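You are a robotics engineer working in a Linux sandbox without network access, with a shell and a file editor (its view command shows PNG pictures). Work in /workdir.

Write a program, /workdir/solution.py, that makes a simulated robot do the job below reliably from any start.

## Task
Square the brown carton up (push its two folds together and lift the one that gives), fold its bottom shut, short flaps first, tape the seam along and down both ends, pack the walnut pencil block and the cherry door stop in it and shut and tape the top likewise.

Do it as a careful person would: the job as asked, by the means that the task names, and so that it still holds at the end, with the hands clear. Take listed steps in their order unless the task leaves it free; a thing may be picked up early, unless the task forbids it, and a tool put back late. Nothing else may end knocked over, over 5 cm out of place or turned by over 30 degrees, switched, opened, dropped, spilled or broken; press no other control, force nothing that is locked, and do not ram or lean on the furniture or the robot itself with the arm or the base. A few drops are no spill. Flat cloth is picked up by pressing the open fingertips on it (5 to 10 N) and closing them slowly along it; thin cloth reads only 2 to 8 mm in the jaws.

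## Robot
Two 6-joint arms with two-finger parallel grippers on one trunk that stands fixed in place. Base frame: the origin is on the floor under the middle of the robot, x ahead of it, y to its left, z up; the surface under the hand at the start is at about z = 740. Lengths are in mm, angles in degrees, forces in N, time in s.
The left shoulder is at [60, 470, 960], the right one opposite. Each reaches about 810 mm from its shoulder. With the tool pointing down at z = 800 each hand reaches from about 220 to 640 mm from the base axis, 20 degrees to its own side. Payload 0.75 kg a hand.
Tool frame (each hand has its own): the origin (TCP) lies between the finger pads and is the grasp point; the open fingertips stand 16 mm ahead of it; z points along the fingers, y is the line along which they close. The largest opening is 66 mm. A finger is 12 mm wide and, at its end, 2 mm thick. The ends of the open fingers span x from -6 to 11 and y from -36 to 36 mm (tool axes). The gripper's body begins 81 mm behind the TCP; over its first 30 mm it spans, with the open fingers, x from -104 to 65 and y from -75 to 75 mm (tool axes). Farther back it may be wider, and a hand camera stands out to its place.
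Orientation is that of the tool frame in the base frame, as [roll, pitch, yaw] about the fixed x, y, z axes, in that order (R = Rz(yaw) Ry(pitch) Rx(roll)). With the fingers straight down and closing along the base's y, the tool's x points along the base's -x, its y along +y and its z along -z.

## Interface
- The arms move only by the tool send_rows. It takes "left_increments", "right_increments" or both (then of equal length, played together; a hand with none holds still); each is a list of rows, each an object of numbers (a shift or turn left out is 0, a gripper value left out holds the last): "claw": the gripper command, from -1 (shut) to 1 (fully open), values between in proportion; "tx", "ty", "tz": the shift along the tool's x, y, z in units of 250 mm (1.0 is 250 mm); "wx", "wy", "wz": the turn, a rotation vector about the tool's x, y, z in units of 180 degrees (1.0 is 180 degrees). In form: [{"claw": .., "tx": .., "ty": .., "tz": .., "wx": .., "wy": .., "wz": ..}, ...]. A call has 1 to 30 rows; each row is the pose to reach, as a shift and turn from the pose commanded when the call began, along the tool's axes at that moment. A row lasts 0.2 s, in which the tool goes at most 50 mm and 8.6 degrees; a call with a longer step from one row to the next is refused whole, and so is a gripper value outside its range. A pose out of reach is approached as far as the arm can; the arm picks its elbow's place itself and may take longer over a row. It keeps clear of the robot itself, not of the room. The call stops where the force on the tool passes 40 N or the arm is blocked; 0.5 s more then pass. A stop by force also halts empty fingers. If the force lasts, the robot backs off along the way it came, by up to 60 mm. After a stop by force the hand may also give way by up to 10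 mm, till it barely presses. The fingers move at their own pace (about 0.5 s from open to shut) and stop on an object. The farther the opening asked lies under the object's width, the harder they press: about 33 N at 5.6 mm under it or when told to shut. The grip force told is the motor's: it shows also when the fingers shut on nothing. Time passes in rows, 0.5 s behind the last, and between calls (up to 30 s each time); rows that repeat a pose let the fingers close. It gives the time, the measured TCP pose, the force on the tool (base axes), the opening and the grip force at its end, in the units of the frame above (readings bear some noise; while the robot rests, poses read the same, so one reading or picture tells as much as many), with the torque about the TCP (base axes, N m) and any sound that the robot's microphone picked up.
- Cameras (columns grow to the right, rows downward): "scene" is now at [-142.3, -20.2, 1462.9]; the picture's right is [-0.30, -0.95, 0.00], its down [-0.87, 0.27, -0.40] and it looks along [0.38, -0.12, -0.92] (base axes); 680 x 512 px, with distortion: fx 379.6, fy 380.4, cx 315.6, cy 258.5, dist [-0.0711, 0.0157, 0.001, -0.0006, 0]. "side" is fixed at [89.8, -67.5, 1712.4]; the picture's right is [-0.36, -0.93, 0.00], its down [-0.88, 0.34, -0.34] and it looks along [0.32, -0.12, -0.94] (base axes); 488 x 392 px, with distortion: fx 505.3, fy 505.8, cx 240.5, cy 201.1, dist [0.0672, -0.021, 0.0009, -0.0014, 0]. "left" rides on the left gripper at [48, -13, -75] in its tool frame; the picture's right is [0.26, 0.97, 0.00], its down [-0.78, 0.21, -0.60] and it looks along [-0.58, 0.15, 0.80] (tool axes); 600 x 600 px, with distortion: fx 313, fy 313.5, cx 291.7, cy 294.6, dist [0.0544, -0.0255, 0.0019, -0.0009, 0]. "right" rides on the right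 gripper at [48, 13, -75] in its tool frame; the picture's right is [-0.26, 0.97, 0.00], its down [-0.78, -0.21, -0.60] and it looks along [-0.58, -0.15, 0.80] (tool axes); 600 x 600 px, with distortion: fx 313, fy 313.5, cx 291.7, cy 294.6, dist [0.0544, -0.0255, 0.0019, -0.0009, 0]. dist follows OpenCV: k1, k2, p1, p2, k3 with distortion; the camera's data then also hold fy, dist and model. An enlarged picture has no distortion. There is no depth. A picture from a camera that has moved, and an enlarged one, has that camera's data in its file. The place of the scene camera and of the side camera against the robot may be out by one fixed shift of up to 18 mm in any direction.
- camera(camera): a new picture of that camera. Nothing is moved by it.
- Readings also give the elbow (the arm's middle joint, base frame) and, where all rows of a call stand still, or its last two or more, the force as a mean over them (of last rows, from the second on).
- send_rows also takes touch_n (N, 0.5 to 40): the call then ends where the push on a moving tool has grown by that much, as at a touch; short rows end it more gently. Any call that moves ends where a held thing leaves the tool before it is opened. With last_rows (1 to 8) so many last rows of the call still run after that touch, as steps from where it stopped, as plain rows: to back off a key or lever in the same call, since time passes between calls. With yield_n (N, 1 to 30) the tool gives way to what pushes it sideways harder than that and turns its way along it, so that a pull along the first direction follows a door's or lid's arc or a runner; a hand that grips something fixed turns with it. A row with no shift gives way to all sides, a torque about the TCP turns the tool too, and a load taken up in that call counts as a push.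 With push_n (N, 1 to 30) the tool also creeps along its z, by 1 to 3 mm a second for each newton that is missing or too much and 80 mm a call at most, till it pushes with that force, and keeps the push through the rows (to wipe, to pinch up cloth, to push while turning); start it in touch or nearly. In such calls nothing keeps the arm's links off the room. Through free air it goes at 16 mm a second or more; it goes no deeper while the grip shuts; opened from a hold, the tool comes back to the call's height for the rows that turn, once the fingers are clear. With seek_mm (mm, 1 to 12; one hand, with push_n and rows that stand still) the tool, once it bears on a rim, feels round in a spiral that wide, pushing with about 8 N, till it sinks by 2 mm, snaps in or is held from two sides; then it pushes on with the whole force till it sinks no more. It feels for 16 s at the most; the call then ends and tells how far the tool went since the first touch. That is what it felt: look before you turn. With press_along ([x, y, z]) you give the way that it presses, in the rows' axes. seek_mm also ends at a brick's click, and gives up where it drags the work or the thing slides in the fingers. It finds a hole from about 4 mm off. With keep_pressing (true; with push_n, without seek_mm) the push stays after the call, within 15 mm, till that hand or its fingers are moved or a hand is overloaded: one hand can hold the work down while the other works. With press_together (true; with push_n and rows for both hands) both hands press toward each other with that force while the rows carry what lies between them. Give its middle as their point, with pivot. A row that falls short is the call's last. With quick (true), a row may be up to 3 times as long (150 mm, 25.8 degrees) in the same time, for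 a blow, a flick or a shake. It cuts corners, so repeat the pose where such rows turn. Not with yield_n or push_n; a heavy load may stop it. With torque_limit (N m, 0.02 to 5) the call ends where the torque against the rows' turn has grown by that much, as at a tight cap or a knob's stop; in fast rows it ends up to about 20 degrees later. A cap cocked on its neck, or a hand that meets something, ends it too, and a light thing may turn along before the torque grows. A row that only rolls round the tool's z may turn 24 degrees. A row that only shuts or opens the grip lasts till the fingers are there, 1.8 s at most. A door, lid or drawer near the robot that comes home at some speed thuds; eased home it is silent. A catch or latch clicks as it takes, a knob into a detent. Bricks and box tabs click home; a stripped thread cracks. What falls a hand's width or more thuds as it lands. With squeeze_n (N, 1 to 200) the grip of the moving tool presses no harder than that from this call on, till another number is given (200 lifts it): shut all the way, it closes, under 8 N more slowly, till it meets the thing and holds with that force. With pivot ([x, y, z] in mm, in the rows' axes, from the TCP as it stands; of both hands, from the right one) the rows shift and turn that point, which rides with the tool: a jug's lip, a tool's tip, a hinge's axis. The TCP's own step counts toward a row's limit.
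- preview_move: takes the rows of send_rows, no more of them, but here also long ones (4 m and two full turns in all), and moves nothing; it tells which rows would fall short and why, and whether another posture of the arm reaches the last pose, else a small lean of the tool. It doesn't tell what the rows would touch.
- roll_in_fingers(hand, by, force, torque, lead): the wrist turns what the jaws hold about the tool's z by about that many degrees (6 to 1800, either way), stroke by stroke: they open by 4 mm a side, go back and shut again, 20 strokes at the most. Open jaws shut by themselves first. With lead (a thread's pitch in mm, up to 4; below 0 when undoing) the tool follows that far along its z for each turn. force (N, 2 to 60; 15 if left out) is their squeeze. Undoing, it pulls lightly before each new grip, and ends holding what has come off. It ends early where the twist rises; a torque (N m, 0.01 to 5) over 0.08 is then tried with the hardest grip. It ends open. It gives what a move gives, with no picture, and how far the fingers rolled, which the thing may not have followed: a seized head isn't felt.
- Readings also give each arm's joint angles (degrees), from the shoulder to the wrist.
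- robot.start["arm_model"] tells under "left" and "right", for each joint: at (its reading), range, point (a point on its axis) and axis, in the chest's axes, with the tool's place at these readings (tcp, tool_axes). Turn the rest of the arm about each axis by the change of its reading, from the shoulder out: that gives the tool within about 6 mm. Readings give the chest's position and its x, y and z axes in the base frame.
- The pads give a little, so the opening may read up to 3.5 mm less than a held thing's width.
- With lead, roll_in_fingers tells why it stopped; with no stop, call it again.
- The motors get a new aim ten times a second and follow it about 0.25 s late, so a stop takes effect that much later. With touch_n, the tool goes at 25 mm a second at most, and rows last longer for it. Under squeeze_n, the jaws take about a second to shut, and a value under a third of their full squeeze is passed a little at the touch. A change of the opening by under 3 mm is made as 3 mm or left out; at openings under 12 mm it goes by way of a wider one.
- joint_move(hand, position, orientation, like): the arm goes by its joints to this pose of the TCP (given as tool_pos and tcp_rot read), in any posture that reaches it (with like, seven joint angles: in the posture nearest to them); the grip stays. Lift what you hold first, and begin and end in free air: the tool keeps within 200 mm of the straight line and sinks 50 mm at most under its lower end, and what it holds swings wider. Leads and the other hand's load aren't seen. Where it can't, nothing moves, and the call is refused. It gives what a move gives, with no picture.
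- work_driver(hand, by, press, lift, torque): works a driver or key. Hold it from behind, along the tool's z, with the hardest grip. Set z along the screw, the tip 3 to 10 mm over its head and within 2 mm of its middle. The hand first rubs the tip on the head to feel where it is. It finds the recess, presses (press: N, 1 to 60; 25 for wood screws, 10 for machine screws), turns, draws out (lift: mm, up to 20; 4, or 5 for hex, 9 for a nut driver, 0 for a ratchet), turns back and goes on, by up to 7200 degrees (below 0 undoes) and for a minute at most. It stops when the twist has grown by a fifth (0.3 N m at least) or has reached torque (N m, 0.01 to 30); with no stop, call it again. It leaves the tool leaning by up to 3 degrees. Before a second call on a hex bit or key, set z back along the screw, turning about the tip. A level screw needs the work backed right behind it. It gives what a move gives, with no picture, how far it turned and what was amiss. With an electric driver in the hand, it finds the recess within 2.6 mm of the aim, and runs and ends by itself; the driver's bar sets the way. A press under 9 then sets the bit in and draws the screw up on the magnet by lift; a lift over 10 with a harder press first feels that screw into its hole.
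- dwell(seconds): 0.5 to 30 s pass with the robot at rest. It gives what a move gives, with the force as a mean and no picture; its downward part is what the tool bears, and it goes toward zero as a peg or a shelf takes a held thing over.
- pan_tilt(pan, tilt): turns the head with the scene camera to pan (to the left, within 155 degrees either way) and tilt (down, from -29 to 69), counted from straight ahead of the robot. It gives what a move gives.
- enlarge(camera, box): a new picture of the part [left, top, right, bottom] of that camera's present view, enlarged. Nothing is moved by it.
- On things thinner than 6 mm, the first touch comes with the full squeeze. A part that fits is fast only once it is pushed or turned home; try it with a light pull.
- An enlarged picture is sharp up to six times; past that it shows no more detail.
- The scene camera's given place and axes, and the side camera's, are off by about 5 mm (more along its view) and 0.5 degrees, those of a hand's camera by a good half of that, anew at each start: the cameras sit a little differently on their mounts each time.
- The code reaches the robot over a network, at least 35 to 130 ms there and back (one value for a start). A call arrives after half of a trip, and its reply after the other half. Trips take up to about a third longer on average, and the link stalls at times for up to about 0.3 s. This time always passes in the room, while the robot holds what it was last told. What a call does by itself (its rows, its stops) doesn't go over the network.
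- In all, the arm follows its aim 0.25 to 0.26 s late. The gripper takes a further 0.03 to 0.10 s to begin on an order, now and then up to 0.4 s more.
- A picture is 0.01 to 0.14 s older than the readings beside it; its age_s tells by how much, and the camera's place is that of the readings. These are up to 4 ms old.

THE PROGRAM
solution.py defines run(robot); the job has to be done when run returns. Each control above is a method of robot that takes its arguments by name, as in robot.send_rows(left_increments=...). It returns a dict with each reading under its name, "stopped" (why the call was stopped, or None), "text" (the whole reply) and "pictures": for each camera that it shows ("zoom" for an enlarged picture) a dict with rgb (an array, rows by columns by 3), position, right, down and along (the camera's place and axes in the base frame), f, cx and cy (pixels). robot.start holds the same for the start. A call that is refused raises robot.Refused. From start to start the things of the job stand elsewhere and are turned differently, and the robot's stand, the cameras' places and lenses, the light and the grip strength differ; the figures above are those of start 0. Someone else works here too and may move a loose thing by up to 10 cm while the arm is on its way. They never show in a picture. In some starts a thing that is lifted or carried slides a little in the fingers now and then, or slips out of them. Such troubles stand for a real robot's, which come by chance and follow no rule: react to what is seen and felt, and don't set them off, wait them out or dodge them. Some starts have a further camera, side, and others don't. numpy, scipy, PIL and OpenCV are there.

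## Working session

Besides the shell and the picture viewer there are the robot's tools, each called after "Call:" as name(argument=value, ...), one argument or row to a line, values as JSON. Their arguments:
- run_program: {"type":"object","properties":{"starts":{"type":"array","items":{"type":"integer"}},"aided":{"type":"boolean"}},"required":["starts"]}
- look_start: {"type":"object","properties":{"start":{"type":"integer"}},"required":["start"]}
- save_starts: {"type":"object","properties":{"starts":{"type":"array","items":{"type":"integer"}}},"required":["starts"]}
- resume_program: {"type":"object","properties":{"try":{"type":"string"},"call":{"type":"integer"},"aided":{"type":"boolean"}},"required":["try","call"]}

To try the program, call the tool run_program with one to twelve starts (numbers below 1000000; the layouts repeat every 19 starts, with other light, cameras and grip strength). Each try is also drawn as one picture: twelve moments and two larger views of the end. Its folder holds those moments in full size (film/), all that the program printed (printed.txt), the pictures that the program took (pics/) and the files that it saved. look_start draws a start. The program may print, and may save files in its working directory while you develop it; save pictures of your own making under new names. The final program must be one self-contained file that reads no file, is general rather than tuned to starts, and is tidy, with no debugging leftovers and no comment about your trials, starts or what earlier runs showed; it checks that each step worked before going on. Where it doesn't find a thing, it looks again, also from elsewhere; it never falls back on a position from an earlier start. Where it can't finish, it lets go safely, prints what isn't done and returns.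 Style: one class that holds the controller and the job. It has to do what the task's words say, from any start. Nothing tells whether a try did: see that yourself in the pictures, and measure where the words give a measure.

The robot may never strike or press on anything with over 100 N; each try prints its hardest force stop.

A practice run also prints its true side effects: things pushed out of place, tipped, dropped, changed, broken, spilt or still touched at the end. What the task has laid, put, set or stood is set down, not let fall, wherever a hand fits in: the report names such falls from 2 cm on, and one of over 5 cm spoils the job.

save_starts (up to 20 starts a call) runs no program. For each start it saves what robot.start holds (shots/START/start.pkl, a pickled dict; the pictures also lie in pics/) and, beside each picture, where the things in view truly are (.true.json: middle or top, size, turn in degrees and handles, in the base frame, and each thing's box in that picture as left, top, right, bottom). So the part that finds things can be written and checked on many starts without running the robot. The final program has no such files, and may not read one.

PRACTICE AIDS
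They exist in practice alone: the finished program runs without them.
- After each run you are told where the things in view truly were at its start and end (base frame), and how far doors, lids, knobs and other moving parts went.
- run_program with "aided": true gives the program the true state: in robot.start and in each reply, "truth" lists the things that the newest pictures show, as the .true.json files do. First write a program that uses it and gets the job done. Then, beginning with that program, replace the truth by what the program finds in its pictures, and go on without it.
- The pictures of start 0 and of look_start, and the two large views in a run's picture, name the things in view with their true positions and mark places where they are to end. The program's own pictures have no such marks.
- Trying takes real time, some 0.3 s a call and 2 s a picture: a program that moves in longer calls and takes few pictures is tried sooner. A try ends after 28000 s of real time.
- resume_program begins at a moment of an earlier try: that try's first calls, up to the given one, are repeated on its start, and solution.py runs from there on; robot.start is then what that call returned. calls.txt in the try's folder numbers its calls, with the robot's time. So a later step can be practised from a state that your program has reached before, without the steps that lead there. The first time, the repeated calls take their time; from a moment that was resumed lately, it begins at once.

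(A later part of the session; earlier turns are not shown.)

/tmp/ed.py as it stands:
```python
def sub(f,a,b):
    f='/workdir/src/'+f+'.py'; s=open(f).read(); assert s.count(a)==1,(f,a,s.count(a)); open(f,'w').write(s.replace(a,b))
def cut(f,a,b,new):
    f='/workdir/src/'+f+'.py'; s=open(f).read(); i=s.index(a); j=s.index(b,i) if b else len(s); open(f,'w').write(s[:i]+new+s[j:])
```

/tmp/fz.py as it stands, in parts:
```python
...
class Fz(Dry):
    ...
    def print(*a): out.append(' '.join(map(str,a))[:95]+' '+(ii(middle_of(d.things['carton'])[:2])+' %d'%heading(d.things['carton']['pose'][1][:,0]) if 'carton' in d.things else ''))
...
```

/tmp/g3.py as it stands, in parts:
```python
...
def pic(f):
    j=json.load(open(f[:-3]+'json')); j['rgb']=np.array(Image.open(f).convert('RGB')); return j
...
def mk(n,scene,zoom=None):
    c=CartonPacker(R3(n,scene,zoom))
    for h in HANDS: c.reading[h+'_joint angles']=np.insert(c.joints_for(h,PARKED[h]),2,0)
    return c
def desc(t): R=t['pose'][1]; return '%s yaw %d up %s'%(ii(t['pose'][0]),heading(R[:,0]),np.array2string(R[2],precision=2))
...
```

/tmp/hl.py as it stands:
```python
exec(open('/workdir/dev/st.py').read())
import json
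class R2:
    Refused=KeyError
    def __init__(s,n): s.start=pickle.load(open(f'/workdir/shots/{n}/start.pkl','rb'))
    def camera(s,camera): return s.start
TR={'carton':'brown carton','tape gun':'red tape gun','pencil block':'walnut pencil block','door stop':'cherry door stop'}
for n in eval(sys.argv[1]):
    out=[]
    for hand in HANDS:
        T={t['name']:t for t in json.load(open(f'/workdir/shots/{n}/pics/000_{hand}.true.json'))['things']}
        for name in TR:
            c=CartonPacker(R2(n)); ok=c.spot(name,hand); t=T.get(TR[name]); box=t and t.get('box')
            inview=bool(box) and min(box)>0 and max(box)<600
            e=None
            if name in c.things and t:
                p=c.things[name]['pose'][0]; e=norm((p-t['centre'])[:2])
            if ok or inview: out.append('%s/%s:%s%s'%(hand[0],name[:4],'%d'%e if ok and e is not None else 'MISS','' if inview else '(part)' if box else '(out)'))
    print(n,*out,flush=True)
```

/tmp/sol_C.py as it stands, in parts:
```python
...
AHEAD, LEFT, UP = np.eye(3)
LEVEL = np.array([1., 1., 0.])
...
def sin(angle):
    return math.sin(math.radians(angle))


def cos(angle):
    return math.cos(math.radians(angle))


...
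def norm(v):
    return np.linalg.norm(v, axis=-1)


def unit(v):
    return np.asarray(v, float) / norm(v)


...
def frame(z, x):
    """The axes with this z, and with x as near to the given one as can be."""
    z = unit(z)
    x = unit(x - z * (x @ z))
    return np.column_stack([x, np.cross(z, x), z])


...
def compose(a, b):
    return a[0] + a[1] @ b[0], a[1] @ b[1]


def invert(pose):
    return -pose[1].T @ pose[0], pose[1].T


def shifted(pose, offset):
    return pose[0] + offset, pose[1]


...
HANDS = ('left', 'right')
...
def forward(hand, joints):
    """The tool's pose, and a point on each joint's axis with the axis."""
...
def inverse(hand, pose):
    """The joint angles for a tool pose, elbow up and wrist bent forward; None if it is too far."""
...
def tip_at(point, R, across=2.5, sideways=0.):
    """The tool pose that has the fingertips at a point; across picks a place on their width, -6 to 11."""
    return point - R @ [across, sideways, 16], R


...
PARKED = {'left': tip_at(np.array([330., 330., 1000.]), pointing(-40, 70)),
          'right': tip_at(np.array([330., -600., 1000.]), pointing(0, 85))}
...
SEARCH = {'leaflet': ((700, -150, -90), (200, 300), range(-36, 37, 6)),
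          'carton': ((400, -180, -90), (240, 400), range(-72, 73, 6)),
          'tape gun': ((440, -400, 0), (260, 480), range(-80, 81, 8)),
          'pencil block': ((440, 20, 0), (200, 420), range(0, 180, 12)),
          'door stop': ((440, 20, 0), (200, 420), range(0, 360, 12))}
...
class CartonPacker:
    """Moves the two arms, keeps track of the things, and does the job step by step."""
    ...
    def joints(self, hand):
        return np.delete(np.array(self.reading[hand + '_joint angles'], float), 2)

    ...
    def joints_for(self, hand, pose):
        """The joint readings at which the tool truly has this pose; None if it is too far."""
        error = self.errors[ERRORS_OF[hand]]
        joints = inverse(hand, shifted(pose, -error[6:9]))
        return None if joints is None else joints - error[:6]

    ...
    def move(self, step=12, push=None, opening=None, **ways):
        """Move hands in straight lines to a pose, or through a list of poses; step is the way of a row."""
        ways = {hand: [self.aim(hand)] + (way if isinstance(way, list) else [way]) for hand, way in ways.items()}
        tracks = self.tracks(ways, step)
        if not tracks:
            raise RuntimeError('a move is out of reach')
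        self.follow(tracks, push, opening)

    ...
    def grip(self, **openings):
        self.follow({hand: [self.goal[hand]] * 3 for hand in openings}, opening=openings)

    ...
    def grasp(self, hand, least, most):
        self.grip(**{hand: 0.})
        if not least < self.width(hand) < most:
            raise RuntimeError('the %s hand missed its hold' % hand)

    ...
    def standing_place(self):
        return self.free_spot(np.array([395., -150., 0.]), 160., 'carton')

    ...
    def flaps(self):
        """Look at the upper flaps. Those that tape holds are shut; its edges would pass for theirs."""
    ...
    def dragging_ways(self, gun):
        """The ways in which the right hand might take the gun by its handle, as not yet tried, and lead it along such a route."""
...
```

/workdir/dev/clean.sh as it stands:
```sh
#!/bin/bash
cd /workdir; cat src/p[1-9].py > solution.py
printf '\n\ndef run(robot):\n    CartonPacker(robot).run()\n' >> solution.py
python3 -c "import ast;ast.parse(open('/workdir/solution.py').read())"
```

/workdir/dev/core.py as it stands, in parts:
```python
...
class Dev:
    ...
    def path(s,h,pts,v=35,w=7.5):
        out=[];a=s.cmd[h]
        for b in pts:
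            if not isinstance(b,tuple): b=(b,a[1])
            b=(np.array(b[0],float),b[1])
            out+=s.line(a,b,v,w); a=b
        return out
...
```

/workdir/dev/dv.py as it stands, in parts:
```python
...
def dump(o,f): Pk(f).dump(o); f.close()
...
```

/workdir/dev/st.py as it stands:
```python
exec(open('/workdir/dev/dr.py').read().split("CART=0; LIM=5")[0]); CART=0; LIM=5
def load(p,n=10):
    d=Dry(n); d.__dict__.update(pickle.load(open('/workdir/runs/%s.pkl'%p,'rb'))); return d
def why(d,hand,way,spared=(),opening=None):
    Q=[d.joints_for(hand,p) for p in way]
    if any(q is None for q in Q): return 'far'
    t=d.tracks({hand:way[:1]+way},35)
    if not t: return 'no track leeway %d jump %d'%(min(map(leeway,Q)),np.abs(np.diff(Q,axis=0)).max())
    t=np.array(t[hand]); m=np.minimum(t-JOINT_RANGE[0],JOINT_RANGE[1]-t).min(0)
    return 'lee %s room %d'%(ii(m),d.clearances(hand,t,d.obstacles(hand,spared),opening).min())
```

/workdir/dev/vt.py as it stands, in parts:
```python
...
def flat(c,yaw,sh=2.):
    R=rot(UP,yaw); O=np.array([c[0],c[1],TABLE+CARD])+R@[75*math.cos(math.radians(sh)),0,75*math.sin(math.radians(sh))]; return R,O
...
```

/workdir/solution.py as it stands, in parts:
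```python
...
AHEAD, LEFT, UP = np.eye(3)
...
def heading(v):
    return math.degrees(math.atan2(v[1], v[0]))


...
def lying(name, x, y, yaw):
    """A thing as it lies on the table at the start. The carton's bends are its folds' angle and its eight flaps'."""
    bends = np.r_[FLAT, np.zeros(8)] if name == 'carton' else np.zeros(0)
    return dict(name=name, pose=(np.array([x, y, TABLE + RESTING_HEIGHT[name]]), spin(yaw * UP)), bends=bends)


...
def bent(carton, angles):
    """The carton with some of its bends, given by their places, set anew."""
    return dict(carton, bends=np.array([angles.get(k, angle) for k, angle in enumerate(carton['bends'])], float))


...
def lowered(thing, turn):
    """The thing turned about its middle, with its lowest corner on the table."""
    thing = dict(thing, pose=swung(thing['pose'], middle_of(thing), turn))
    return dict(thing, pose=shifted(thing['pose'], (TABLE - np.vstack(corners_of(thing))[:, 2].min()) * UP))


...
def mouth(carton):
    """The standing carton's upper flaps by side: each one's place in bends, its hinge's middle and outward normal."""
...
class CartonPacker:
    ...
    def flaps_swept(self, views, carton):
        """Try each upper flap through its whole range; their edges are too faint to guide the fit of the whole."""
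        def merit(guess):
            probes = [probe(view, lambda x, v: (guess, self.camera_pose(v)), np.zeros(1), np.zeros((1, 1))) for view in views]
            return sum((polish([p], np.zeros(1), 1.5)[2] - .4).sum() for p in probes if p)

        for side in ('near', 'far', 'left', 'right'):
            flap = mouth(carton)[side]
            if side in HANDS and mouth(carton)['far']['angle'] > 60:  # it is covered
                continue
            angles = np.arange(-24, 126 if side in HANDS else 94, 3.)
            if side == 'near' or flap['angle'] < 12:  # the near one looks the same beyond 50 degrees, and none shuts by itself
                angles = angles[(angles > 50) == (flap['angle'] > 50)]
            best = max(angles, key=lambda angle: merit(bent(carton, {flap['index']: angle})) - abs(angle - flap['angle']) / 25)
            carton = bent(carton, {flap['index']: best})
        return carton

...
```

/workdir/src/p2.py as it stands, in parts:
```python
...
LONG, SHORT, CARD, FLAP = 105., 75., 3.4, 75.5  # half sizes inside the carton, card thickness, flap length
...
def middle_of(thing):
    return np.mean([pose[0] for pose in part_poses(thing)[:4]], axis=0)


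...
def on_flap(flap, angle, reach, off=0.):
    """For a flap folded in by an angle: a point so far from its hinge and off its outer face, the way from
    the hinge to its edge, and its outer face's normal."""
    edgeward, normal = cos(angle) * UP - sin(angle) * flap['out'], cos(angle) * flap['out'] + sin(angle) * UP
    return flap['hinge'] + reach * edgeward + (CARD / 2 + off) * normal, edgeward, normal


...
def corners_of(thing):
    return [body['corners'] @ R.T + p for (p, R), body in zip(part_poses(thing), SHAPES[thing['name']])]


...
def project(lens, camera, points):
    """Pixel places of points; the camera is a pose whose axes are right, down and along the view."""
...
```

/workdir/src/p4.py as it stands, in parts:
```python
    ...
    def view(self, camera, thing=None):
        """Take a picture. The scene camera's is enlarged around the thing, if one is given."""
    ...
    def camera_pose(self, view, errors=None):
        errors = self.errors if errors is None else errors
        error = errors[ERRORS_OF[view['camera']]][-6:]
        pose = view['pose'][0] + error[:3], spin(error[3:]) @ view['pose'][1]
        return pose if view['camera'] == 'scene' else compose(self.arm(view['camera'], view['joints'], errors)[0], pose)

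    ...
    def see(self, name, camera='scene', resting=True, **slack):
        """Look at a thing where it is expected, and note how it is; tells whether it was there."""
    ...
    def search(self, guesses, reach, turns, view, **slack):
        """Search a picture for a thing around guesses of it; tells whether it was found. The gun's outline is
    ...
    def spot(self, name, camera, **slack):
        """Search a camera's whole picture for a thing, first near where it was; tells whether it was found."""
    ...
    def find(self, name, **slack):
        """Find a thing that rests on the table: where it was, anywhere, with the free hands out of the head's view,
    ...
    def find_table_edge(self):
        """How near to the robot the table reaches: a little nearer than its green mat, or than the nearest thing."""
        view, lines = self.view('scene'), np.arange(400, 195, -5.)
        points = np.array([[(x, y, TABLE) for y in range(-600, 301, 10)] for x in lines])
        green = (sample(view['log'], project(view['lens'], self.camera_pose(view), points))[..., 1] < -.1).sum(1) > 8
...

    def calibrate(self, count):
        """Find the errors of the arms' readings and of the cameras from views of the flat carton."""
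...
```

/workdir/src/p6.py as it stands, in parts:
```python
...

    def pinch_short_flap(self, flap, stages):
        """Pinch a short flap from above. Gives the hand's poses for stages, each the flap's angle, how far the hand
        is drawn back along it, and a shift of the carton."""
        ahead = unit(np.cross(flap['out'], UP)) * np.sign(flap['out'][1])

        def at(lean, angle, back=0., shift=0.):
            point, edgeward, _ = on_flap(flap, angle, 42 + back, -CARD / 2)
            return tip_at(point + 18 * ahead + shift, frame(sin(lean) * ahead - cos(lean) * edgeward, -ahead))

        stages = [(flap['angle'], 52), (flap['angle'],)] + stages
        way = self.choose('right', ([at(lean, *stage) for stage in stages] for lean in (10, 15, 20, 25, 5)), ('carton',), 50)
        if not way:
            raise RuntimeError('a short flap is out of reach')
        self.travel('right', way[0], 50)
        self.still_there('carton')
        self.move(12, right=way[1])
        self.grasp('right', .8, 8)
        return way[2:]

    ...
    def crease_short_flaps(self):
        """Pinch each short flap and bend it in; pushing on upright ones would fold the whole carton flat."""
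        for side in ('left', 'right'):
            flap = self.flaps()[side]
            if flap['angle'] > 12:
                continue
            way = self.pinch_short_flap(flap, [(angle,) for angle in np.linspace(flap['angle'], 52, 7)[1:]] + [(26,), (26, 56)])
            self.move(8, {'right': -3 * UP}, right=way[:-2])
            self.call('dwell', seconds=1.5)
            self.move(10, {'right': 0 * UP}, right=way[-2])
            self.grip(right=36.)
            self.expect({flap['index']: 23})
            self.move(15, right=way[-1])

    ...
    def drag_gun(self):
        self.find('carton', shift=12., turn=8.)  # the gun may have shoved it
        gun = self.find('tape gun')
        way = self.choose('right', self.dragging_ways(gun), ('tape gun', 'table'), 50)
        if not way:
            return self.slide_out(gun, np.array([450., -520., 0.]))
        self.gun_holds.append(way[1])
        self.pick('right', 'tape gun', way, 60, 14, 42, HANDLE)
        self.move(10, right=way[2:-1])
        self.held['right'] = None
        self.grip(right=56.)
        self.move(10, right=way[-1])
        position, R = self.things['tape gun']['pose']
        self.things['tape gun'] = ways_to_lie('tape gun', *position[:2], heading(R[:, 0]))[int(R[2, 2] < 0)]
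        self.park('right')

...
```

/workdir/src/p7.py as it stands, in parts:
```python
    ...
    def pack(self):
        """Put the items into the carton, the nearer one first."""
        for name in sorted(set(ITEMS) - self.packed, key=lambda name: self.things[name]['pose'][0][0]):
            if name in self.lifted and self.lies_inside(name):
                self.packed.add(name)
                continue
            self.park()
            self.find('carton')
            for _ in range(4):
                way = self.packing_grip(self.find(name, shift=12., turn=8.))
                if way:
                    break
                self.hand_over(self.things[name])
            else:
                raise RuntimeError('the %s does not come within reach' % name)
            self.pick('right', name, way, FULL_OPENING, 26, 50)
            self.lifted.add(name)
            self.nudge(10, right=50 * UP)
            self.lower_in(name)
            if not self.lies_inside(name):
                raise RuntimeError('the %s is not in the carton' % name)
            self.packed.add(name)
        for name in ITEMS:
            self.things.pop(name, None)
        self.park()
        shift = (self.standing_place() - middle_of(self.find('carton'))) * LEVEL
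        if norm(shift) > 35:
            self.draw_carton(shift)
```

View /tmp/m.png

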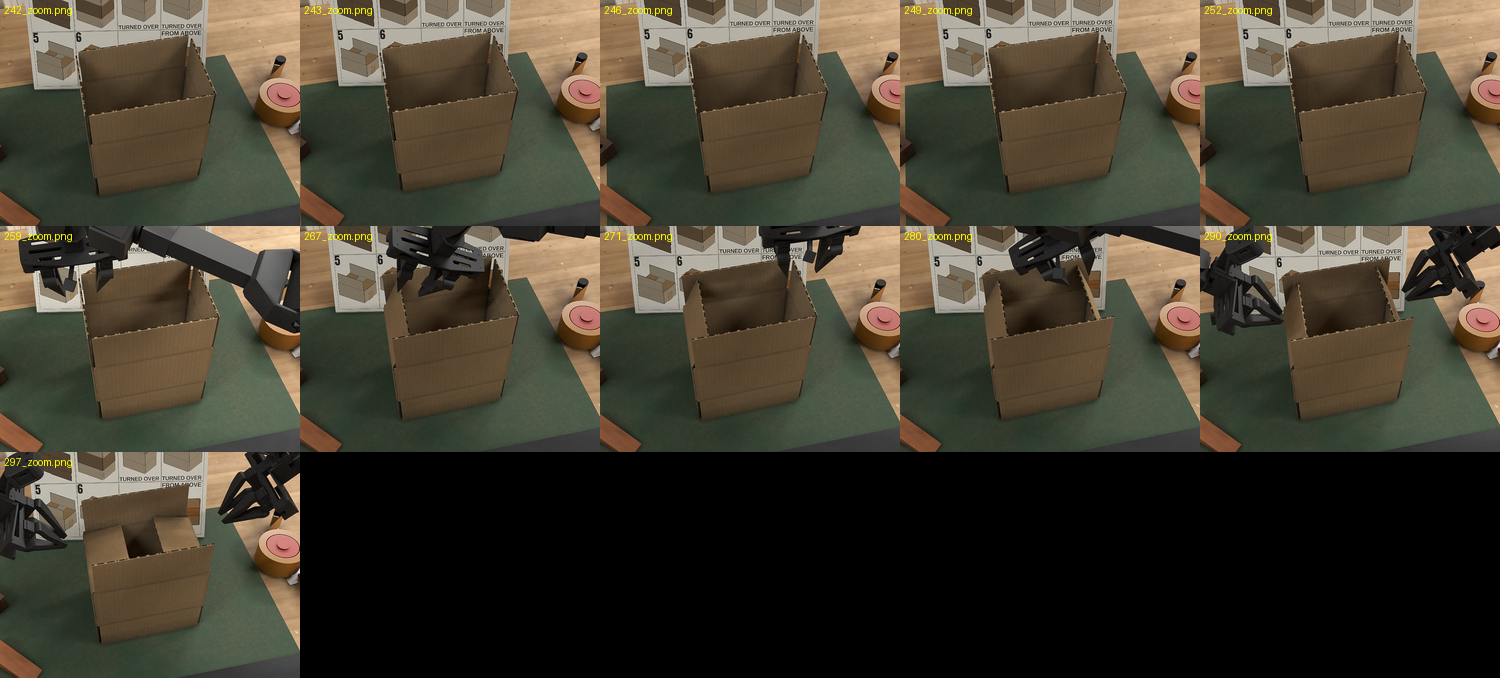

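```bash
cd /workdir; cat > /tmp/e4.py <<'EOF'
import sys; sys.path.insert(0,'/tmp')
from ed import *
cut('p6','    def pinch_short_flap(self','            self.move(8, {\'right\': -3 * UP}, right=way[:-2])','''    def short_flap_way(self, flap, stages):
        """The right hand's poses above and at a short flap, and then for stages: each the flap's angle, how far
        the hand is drawn back along it, and a shift of the carton."""
        ahead = unit(np.cross(flap['out'], UP)) * np.sign(flap['out'][1])

        def at(lean, angle, back=0., shift=0.):
            point, edgeward, _ = on_flap(flap, angle, 42 + back, -CARD / 2)
            return tip_at(point + 18 * ahead + shift, frame(sin(lean) * ahead - cos(lean) * edgeward, -ahead))

        stages = [(flap['angle'], 52), (flap['angle'],)] + stages
        return self.choose('right', ([at(lean, *stage) for stage in stages] for lean in (10, 15, 20, 25, 5)), ('carton',), 50)

    def pinch_short_flap(self, flap, stages):
        """Pinch a short flap from above. Gives the hand's poses for the stages."""
        way = self.short_flap_way(flap, stages)
        if not way:
            raise RuntimeError('a short flap is out of reach')
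        self.travel('right', way[0], 50)
        self.still_there('carton')
        self.move(12, right=way[1])
        self.grasp('right', .8, 8)
        return way[2:]

    def draw_carton(self, shift):
        """Slide the open carton over the table by its right flap."""
        flap = self.flaps()['right']
        way = self.pinch_short_flap(flap, [(flap['angle'], 0, shift), (flap['angle'], 56, shift)])
        self.move(6, right=way[0])
        self.things['carton'] = dict(self.things['carton'], pose=shifted(self.things['carton']['pose'], shift))
        self.grip(right=36.)
        self.move(15, right=way[1])
        self.park()
        self.find('carton', shift=12., turn=6.)

    def draw_into_place(self, tolerance):
        shift = (self.standing_place() - middle_of(self.find('carton'))) * LEVEL
        if norm(shift) > tolerance:
            self.draw_carton(shift)

    def crease_short_flaps(self):
        """Pinch each short flap and bend it in; pushing on upright ones would fold the whole carton flat."""
        for side in ('left', 'right'):
            flap = self.flaps()[side]
            if flap['angle'] > 12:
                continue
            stages = [(angle,) for angle in np.linspace(flap['angle'], 52, 7)[1:]] + [(26,), (26, 56)]
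            if not self.short_flap_way(flap, stages):
                self.draw_into_place(10)
                flap = self.flaps()[side]
            way = self.pinch_short_flap(flap, stages)
''')
sub('p7','''        shift = (self.standing_place() - middle_of(self.find('carton'))) * LEVEL
        if norm(shift) > 35:
            self.draw_carton(shift)
''','''        self.draw_into_place(35)
''')
sub('p6','''        gun = self.find('tape gun')
        way = self.choose('right', self.dragging_ways(gun)''','''        if self.gun_holds:  # a hold may have missed because the gun's outline was mistaken
            self.spot('tape gun', 'scene')
        gun = self.find('tape gun')
        way = self.choose('right', self.dragging_ways(gun)''')
EOF
python3 /tmp/e4.py
ls runs/120_start254/pics | grep png | awk -F_ '$1<150' | tr '\n' ' '
cat > /tmp/cal.py <<'EOF'
exec(open('/tmp/g3.py').read())
run=sys.argv[1]; P='/workdir/runs/%s/pics/'%run; num=lambda f:int(os.path.basename(f).split('_')[0])
F=sorted(glob.glob(P+'*.png'),key=num); kind=lambda f:f.split('_')[-1][:-4]
def campose(j):
    U,_,V=np.linalg.svd(np.column_stack([j['right'],j['down'],j['along']])); return np.array(j['position']),U@V
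S=pickle.load(open('/workdir/shots/7/start.pkl','rb')); c0=CartonPacker(type('r',(),dict(start=S))())
MOUNT={h:compose(invert(forward(h,c0.joints(h))[0]),campose(S['pictures'][h])) for h in HANDS}
hands=[f for f in F if kind(f) in HANDS and 0<num(f)<int(sys.argv[2])]
groups=[[hands[0]]]
for a,b in zip(hands,hands[1:]):
    if kind(a)=='right' and kind(b)=='left': groups.append([])
    groups[-1].append(b)
class Cal(CartonPacker):
    def choose(s,hand,*a,**k):
        s.next=next((f for f in s.todo if kind(f)==hand),None)
        if s.next: s.todo.remove(s.next); return [None]
    def travel(s,hand,*a,**k):
        j=pic(s.next); s.robot.hand=j; s.reading[hand+'_joint angles']=np.insert(inverse(hand,compose(campose(j),invert(MOUNT[hand]))),2,0)
    def park(s,*h):
        for h in HANDS: s.reading[h+'_joint angles']=np.insert(s.joints_for(h,PARKED[h]),2,0)
    def still_there(s,*a): pass
scene=[f for f in F if kind(f)=='scene' and num(f)>0][0]
c=mk(7,scene); c.__class__=Cal; c.robot.camera=lambda camera:dict(pictures={camera:c.robot.scene if camera=='scene' else c.robot.hand})
c.view('scene')
for name in SEARCH: print(name,c.spot(name,'scene'),desc(c.things[name]))
c.find_table_edge()
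for k,g in enumerate(groups):
    c.robot.zoom=pic([f for f in F if kind(f)=='zoom' and num(f)<num(g[0])][-1]); c.todo=list(g)
    if k: v=c.view('scene',c.things['carton']); print(c.search([c.things['carton']],(150,150),range(-48,49,8),v))
    print(c.see('carton'),desc(c.things['carton'])); c.calibrate(8); print(len(g),np.round(c.errors,1),desc(c.things['carton']))
c.robot.zoom=None
for name in SEARCH:
    if name!='carton': c.see(name,shift=20.); print(name,desc(c.things[name]))
pickle.dump(dict(errors=c.errors.tolist(),edge=float(c.table_edge),things={k:[t['pose'][0].tolist(),t['pose'][1].tolist(),t['bends'].tolist()] for k,t in c.things.items()}),open('/tmp/cal_%s.pkl'%run,'wb'))
EOF
python3 /tmp/cal.py 120_start254 150
```

```text
000_left.png 000_right.png 000_scene.png 000_side.png 007_scene.png 008_scene.png 009_zoom.png 010_scene.png 011_zoom.png 012_scene.png 013_zoom.png 014_scene.png 015_zoom.png 016_scene.png 017_zoom.png 018_scene.png 019_zoom.png 020_zoom.png 024_left.png 026_left.png 030_left.png 032_left.png 036_zoom.png 039_right.png 043_right.png 047_right.png 051_right.png 055_zoom.png 056_zoom.png 057_zoom.png 059_zoom.png 060_zoom.png 061_zoom.png 062_scene.png 063_zoom.png 076_zoom.png 092_zoom.png 093_zoom.png 095_zoom.png 097_left.png 100_left.png 103_left.png 106_left.png 108_left.png 112_left.png 114_left.png 117_left.png 120_zoom.png 123_right.png 126_right.png 130_right.png 134_right.png 138_right.png 141_right.png 146_right.png 148_right.png leaflet True [665,-152,871] yaw -100 up [-0.  0.  1.]
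carton True [444,-132,744] yaw -113 up [0. 0. 1.]
tape gun True [411,-507,767] yaw 8 up [-0. -0.  1.]
pencil block True [468,192,759] yaw 40 up [-0. -0.  1.]
door stop True [296,133,757] yaw -133 up [0. 0. 1.]
True [443,-133,743] yaw -113 up [ 0.   -0.01  1.  ]
8 [ 0.2 -0.1  0.3  1.7 -1.5  0.5  0.2  1.  -0.5 -2.   1.3  1.8  0.   0.1 -0.   0.6  0.5 -0.2 -2.6 -0.3  4.6 -3.8 -0.9  0.4 -0.9  0.   1.   0.1  0.   0.1  9.8 -0.6 -3.3  0.  -0.2  0.1] [456,-132,743] yaw -113 up [ 0.   -0.01  1.  ]
True
True [374,-113,743] yaw -89 up [-0.   -0.01  1.  ]
16 [ 0.1 -0.3  0.4  1.7 -1.4  0.3 -0.2  0.1 -2.3 -2.   1.1  1.6 -0.   0.1 -0.   0.7  0.5 -0.  -2.5 -0.6  4.6 -3.9 -0.3  0.3 -2.1 -0.3  2.   0.2  0.1  0.1 10.8  0.3 -3.1  0.1 -0.2  0. ] [376,-111,743] yaw -89 up [-0.   -0.01  1.  ]
leaflet [678,-150,871] yaw -100 up [-0.  0.  1.]
tape gun [424,-504,767] yaw 8 up [-0.  0.  1.]
pencil block [481,194,759] yaw 40 up [-0. -0.  1.]
door stop [309,135,757] yaw -133 up [0. 0. 1.]
```

```bash
cd /workdir; dev/clean.sh; cp solution.py /tmp/sol_D.py; python3 - <<'EOF'
import pickle
C=pickle.load(open('/tmp/cal_120_start254.pkl','rb'))
s=open('/tmp/sol_D.py').read().split('\n\ndef run(robot):')[0]
s+='''

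C=%r
def desc(t): R=t['pose'][1]; return '%%s yaw %%d up %%s'%%(np.rint(t['pose'][0]),heading(R[:,0]),np.round(R[2],2))
class Dev(CartonPacker):
    def plan(self): return self.stages
    def drag_gun(self):
        print('drag from',desc(self.things['tape gun'])); super().drag_gun()
    def draw_carton(self,s):
        print('draw from',np.rint(middle_of(self.things['carton'])),'by',np.rint(s)); super().draw_carton(s); print(' now',np.rint(middle_of(self.things['carton'])),desc(self.things['carton']),np.rint(self.things['carton']['bends']))
def run(robot):
    d=Dev(robot); late=robot.start['clock']>700
    d.errors=np.array(C['errors']); d.table_edge=C['edge']; d.calibrated=set(HANDS); d.squared=True
    d.things={k:dict(name=k,pose=(np.array(p),np.array(R)),bends=np.array(b)) for k,(p,R,b) in C['things'].items()}
    k=bent(lying('carton',0,0,-90),{0:88,**({1:90,2:90,3:90,4:90} if late else {})}); k=lowered(dict(k,pose=(np.zeros(3),np.column_stack([-LEFT,-UP,AHEAD]))),np.zeros(3))
    d.things['carton']=dict(k,pose=shifted(k['pose'],(np.array([388,-126,0])-middle_of(k))*LEVEL))
    d.view('scene'); print(desc(d.find('carton',shift=12.,turn=6.)))
    P=CartonPacker.plan(d)
    if late:
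        d.gun_home,d.gun_out=d.things['tape gun']['pose'],True; d.things['tape gun']=lying('tape gun',430,-380,0); d.taped[mouth(d.things['carton'])['right']['index']]=True
        d.stages=P[8:9]
    else:
        d.stages=[('draw',lambda:d.draw_into_place(10)),P[6]]
    d.run()
'''%C
open('/workdir/solution.py','w').write(s); compile(s,'x','exec')
EOF
```

```text
(no output)
```

Call:
resume_program(
  try="120_start254",
  call=371,
)

```text
start 254: the program ran to its end; ended at 951 s after 48 calls; force stops 0; side effects: none; picture: runs/121_start254/film.png
truly, at the start (base frame, mm): brown carton middle [461.0, -126.0, 742.0], turned -114.0 degrees; walnut pencil block middle [488.0, 200.0, 759.0], turned 41.0 degrees; brown carton inside top [420.0, -108.0, 818.0], turned -114.0 degrees; cherry door stop middle [315.0, 141.0, 757.0], turned -133.0 degrees; brown carton front bottom flap middle [380.0, -90.0, 742.0], turned to 0.0 degrees (shut 90.0, open 0.0); brown carton back bottom flap middle [320.0, -227.0, 751.0], turned to 0.0 degrees (shut 90.0, open 0.0); brown carton left bottom flap middle [395.0, -64.0, 748.0], turned to 0.0 degrees (shut 90.0, open 0.0); brown carton right bottom flap middle [311.0, -257.0, 744.0], turned to -0.0 degrees (shut 90.0, open 0.0); brown carton back wall middle [401.0, -263.0, 751.0], turned to 178.0 degrees (shut 90.0, open 0.0); brown carton left wall middle [473.0, -98.0, 748.0], turned to 2.0 degrees (shut 90.0, open 0.0); brown carton left top flap middle [551.0, -132.0, 748.0], turned to 0.0 degrees (shut 90.0, open 0.0); brown carton front top flap middle [543.0, -161.0, 742.0], turned to 0.0 degrees (shut 90.0, open 0.0); brown carton back top flap middle [483.0, -298.0, 751.0], turned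 to 0.0 degrees (shut 90.0, open 0.0); carton leaflet middle [704.0, -151.0, 873.0], turned -101.0 degrees
truly, at the end (base frame, mm): brown carton middle [319.0, -131.0, 866.0], turned -90.0 degrees; walnut pencil block middle [488.0, 200.0, 759.0], turned 41.0 degrees; brown carton inside top [396.0, -131.0, 911.0], turned -90.0 degrees; cherry door stop middle [315.0, 141.0, 757.0], turned -133.0 degrees; red tape gun middle [435.0, -509.0, 769.0], turned 7.0 degrees; blue buffing cloth middle [601.0, 405.0, 758.0], its own corners [[492.0, 376.0, 741.0], [600.0, 402.0, 741.0], [721.0, 472.0, 741.0], [624.0, 341.0, 741.0]], 26% lying open; brown carton right wall middle [397.0, -240.0, 866.0], turned to 88.2 degrees (shut 90.0, open 0.0); brown carton left wall middle [396.0, -27.0, 866.0], turned to 88.2 degrees (shut 90.0, open 0.0); brown carton right bottom flap middle [398.0, -202.0, 913.0], turned to 90.1 degrees (shut 90.0, open 0.0); brown carton left bottom flap middle [395.0, -65.0, 913.0], turned to 90.0 degrees (shut 90.0, open 0.0); brown carton right top flap middle [396.0, -240.0, 782.0], turned to -0.0 degrees (shut 90.0, open 0.0); brown carton left top flap middle [396.0, -27.0, 782.0], turned to 0.0 degrees (shut 90.0, open 0.0)
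truly, parts that move: brown carton front bottom flap turns from 90 (shut) to 0 (open) degrees: 0 at the start, -2.6 to 90.3 on the way, 90.3 at the end; brown carton back bottom flap turns from 90 (shut) to 0 (open) degrees: 0 at the start, -14.4 to 90.3 on the way, 90.3 at the end; brown carton left bottom flap turns from 90 (shut) to 0 (open) degrees: 0 at the start, 0 to 137.4 on the way, 90 at the end; brown carton right bottom flap turns from 90 (shut) to 0 (open) degrees: -0 at the start, -0 to 137 on the way, 90.1 at the end; brown carton back wall turns from 90 (shut) to 0 (open) degrees: 178 at the start, 45.2 to 178 on the way, 91.8 at the end; brown carton left wall turns from 90 (shut) to 0 (open) degrees: 2 at the start, 2 to 134.8 on the way, 88.2 at the end; brown carton left top flap turns from 90 (shut) to 0 (open) degrees: 0 at the start, 0 to 0 on the way, 0 at the end; brown carton front top flap turns from 90 (shut) to 0 (open) degrees: 0 at the start, 0 to 3.1 on the way, 1.4 at the end
[ 316. -134.  866.] yaw -89 up [ 0. -1.  0.]
drag from [ 426. -335.  822.] yaw -111 up [-0.74 -0.67  0.  ]
The carton is packed and taped.
```

Call:
resume_program(
  try="120_start254",
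  call=206,
)

```text
start 254: the program ran to its end; ended at 584 s after 62 calls; force stops 0; side effects: none; picture: runs/122_start254/film.png
truly, at the start (base frame, mm): brown carton middle [461.0, -126.0, 742.0], turned -114.0 degrees; walnut pencil block middle [488.0, 200.0, 759.0], turned 41.0 degrees; brown carton inside top [420.0, -108.0, 818.0], turned -114.0 degrees; cherry door stop middle [315.0, 141.0, 757.0], turned -133.0 degrees; brown carton front bottom flap middle [380.0, -90.0, 742.0], turned to 0.0 degrees (shut 90.0, open 0.0); brown carton back bottom flap middle [320.0, -227.0, 751.0], turned to 0.0 degrees (shut 90.0, open 0.0); brown carton left bottom flap middle [395.0, -64.0, 748.0], turned to 0.0 degrees (shut 90.0, open 0.0); brown carton right bottom flap middle [311.0, -257.0, 744.0], turned to -0.0 degrees (shut 90.0, open 0.0); brown carton back wall middle [401.0, -263.0, 751.0], turned to 178.0 degrees (shut 90.0, open 0.0); brown carton left wall middle [473.0, -98.0, 748.0], turned to 2.0 degrees (shut 90.0, open 0.0); brown carton left top flap middle [551.0, -132.0, 748.0], turned to 0.0 degrees (shut 90.0, open 0.0); brown carton front top flap middle [543.0, -161.0, 742.0], turned to 0.0 degrees (shut 90.0, open 0.0); brown carton back top flap middle [483.0, -298.0, 751.0], turned to 0.0 degrees (shut 90.0, open 0.0); carton leaflet middle [704.0, -151.0, 873.0], turned -101.0 degrees
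truly, at the end (base frame, mm): brown carton middle [318.0, -142.0, 866.0], turned -90.0 degrees; walnut pencil block middle [488.0, 200.0, 759.0], turned 41.0 degrees; brown carton inside top [395.0, -142.0, 911.0], turned -90.0 degrees; cherry door stop middle [315.0, 141.0, 757.0], turned -133.0 degrees; brown carton right bottom flap middle [397.0, -214.0, 918.0], turned to 82.6 degrees (shut 90.0, open 0.0); brown carton left bottom flap middle [394.0, -76.0, 918.0], turned to 82.5 degrees (shut 90.0, open 0.0); brown carton right wall middle [396.0, -252.0, 866.0], turned to 87.4 degrees (shut 90.0, open 0.0); brown carton left wall middle [395.0, -39.0, 866.0], turned to 87.4 degrees (shut 90.0, open 0.0); brown carton front bottom flap middle [318.0, -142.0, 955.0], turned to -1.4 degrees (shut 90.0, open 0.0); brown carton back bottom flap middle [473.0, -148.0, 955.0], turned to -1.5 degrees (shut 90.0, open 0.0); brown carton back wall middle [472.0, -148.0, 866.0], turned to 92.6 degrees (shut 90.0, open 0.0); brown carton right top flap middle [395.0, -252.0, 782.0], turned to -0.0 degrees (shut 90.0, open 0.0); brown carton left top flap middle [395.0, -39.0, 782.0], turned to 0.0 degrees (shut 90.0, open 0.0); brown carton front top flap middle [320.0, -142.0, 778.0], turned to 2.0 degrees (shut 90.0, open 0.0); brown carton back top flap middle [472.0, -148.0, 778.0], turned to 0.1 degrees (shut 90.0, open 0.0); red tape gun middle [425.0, -499.0, 769.0], turned 9.0 degrees
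truly, parts that move: brown carton front bottom flap turns from 90 (shut) to 0 (open) degrees: 0 at the start, -1.4 to 0.6 on the way, -1.4 at the end; brown carton back bottom flap turns from 90 (shut) to 0 (open) degrees: 0 at the start, -14.4 to 0.4 on the way, -1.5 at the end; brown carton left bottom flap turns from 90 (shut) to 0 (open) degrees: 0 at the start, 0 to 137 on the way, 82.5 at the end; brown carton right bottom flap turns from 90 (shut) to 0 (open) degrees: -0 at the start, -0 to 137.3 on the way, 82.6 at the end; brown carton back wall turns from 90 (shut) to 0 (open) degrees: 178 at the start, 45.2 to 178 on the way, 92.6 at the end; brown carton left wall turns from 90 (shut) to 0 (open) degrees: 2 at the start, 2 to 134.8 on the way, 87.4 at the end; brown carton left top flap turns from 90 (shut) to 0 (open) degrees: 0 at the start, 0 to 0 on the way, 0 at the end; brown carton front top flap turns from 90 (shut) to 0 (open) degrees: 0 at the start, -0.3 to 2.7 on the way, 2 at the end
[ 315. -142.  865.] yaw -89 up [ 0. -1.  0.]
The carton is packed and taped.
```

```bash
cd /workdir; cp solution.py /tmp/dev254.py; cp /tmp/sol_D.py solution.py
```

```text
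(no output)
```

```bash
cd /workdir; cmp solution.py /tmp/sol_D.py && echo "solution is D"; cat > /tmp/fl.py <<'EOF'
exec(open('/tmp/g3.py').read())
P='/workdir/runs/120_start254/pics/'; C=pickle.load(open('/tmp/cal_120_start254.pkl','rb'))
for seed in range(4):
    c=mk(7,P+'062_scene.png'); c.errors=np.array(C['errors']); c.errors[30:33]+=np.random.default_rng(seed).normal(size=3)*1.5*(seed>0); c.view('scene')
    c.things={k:dict(name=k,pose=(np.array(p),np.array(R)),bends=np.array(b)) for k,(p,R,b) in C['things'].items()}
    k=bent(lying('carton',0,0,-90),{0:88}); k=lowered(dict(k,pose=(np.zeros(3),np.column_stack([-LEFT,-UP,AHEAD]))),np.zeros(3))
    c.things['carton']=dict(k,pose=shifted(k['pose'],(np.array([395,-150,0])-middle_of(k))*LEVEL))
    c.robot.zoom=pic(P+'242_zoom.png'); c.see('carton',shift=15.,turn=6.,folds=4.); row=[]
    for n in (243,246,249,252):
        c.robot.zoom=pic(P+'%d_zoom.png'%n); F=c.flaps(); f=F['left']
        ok=bool(c.short_flap_way(f,[(a,) for a in np.linspace(f['angle'],52,7)[1:]]+[(26,),(26,56)]))
        row.append('%s %s %s'%(ii(middle_of(c.things['carton'])[:2]),ii([F[s]['angle'] for s in('left','right','near','far')]),'ok' if ok else 'OUT'))
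    print(seed,' | '.join(row))
EOF
python3 /tmp/fl.py
```

```text
solution is D
0 [390,-144] [0,2,-3,2] ok | [390,-144] [-1,2,-1,2] ok | [390,-144] [-1,2,0,2] ok | [390,-144] [-1,2,0,2] ok
1 [391,-143] [-1,2,0,2] ok | [391,-143] [-1,2,0,2] ok | [391,-143] [-1,2,0,2] ok | [390,-142] [-1,2,0,2] ok
2 [390,-145] [0,2,-3,2] ok | [390,-145] [0,2,-3,2] ok | [390,-145] [0,2,-3,2] ok | [390,-144] [-1,2,-1,2] ok
3 [394,-148] [-1,2,0,2] ok | [393,-148] [-1,2,0,2] ok | [393,-148] [-1,2,0,2] ok | [393,-148] [-1,2,0,2] ok
```

```bash
cd /workdir; cat >> /tmp/fl.py <<'EOF'
base=c.things['carton']; idx=mouth(base)['left']['index']; ov=c.overview
for a in (0,-6,-12,-18,-24):
    c.things['carton']=bent(base,{idx:a}); f=mouth(c.things['carton'])['left']; px=project(ov['lens'],c.camera_pose(ov),np.vstack(corners_of(c.things['carton'])))
    print(a,'ok' if c.short_flap_way(f,[(x,) for x in np.linspace(a,52,7)[1:]]+[(26,),(26,56)]) else 'OUT','box centre',np.round((px.min(0)+px.max(0))/2,1))
for n in (243,246,249,252,259):
    j=pic(P+'%d_zoom.png'%n); a=np.array(j['along']); h,w=j['rgb'].shape[:2]
    ray=a+np.array(j['right'])*(w/2-j['cx'])/j['f']+np.array(j['down'])*(h/2-j['cy'])/j['f']
    print(n,np.round(project(ov['lens'],ov['pose'],np.array(j['position'])+800*ray),1))
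EOF
sed -i 's/for seed in range(4)/for seed in range(1)/' /tmp/fl.py; python3 /tmp/fl.py
```

```text
0 [390,-144] [0,2,-3,2] ok | [390,-144] [-1,2,-1,2] ok | [390,-144] [-1,2,0,2] ok | [390,-144] [-1,2,0,2] ok
0 ok box centre [328.5 244.7]
-6 ok box centre [326.6 244.7]
-12 OUT box centre [324.8 244.7]
-18 OUT box centre [323.  244.7]
-24 OUT box centre [321.3 244.7]
243 [329.6 245. ]
246 [322.4 244.5]
249 [323.4 244.5]
252 [323.4 244.5]
259 [329.6 244.5]
```

```bash
cd /workdir; python3 - <<'EOF'
import sys; sys.path.insert(0,'/tmp')
from ed import *
sub('p4',"angles = np.arange(-24, 126 if side in HANDS else 94, 3.)","angles = np.arange(-3, 126, 3.) if side in HANDS else np.arange(-24, 94, 3.)  # only long ones get bent outward")
EOF
dev/clean.sh; cp solution.py /tmp/sol_E.py; (python3 dev/dr.py '[7]' > /tmp/d1.txt 2>&1 &); python3 /tmp/fl.py | head -1; python3 /tmp/hl.py '[200]'; python3 - <<'EOF'
import ast,re
s=open('/workdir/solution.py').read(); t=ast.parse(s)
defs=[n.name for n in ast.walk(t) if isinstance(n,ast.FunctionDef)]
print('unused',[d for d in set(defs) if len(re.findall(r'\b%s\b'%d,s))<2])
attrs={n.attr for n in ast.walk(t) if isinstance(n,ast.Attribute) and isinstance(n.value,ast.Name) and n.value.id=='self' and isinstance(n.ctx,ast.Load)}
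stored={n.attr for n in ast.walk(t) if isinstance(n,ast.Attribute) and isinstance(n.ctx,ast.Store)}
print('undefined',attrs-stored-set(defs)); print(len(s.splitlines()), s[-60:])
EOF
for i in $(seq 40); do [ -s /tmp/d1.txt ] && break; sleep 2; done; head -2 /tmp/d1.txt
```

```text
0 [390,-144] [0,2,-3,2] ok | [390,-144] [-1,2,-1,2] ok | [390,-144] [-1,2,0,2] ok | [390,-144] [-1,2,0,2] ok
200 l/cart:12(part) l/penc:7 l/door:15 r/cart:24(out) r/tape:29(part)
unused ['__init__']
undefined set()
2220 nd taped.')


def run(robot):
    CartonPacker(robot).run()

7 38s rows 6822 [370,-145] [395,-150] [395,-150] [395,-150] ld ld rd lp rp
lean_over:31 l body 1 [(7, 7)]
```

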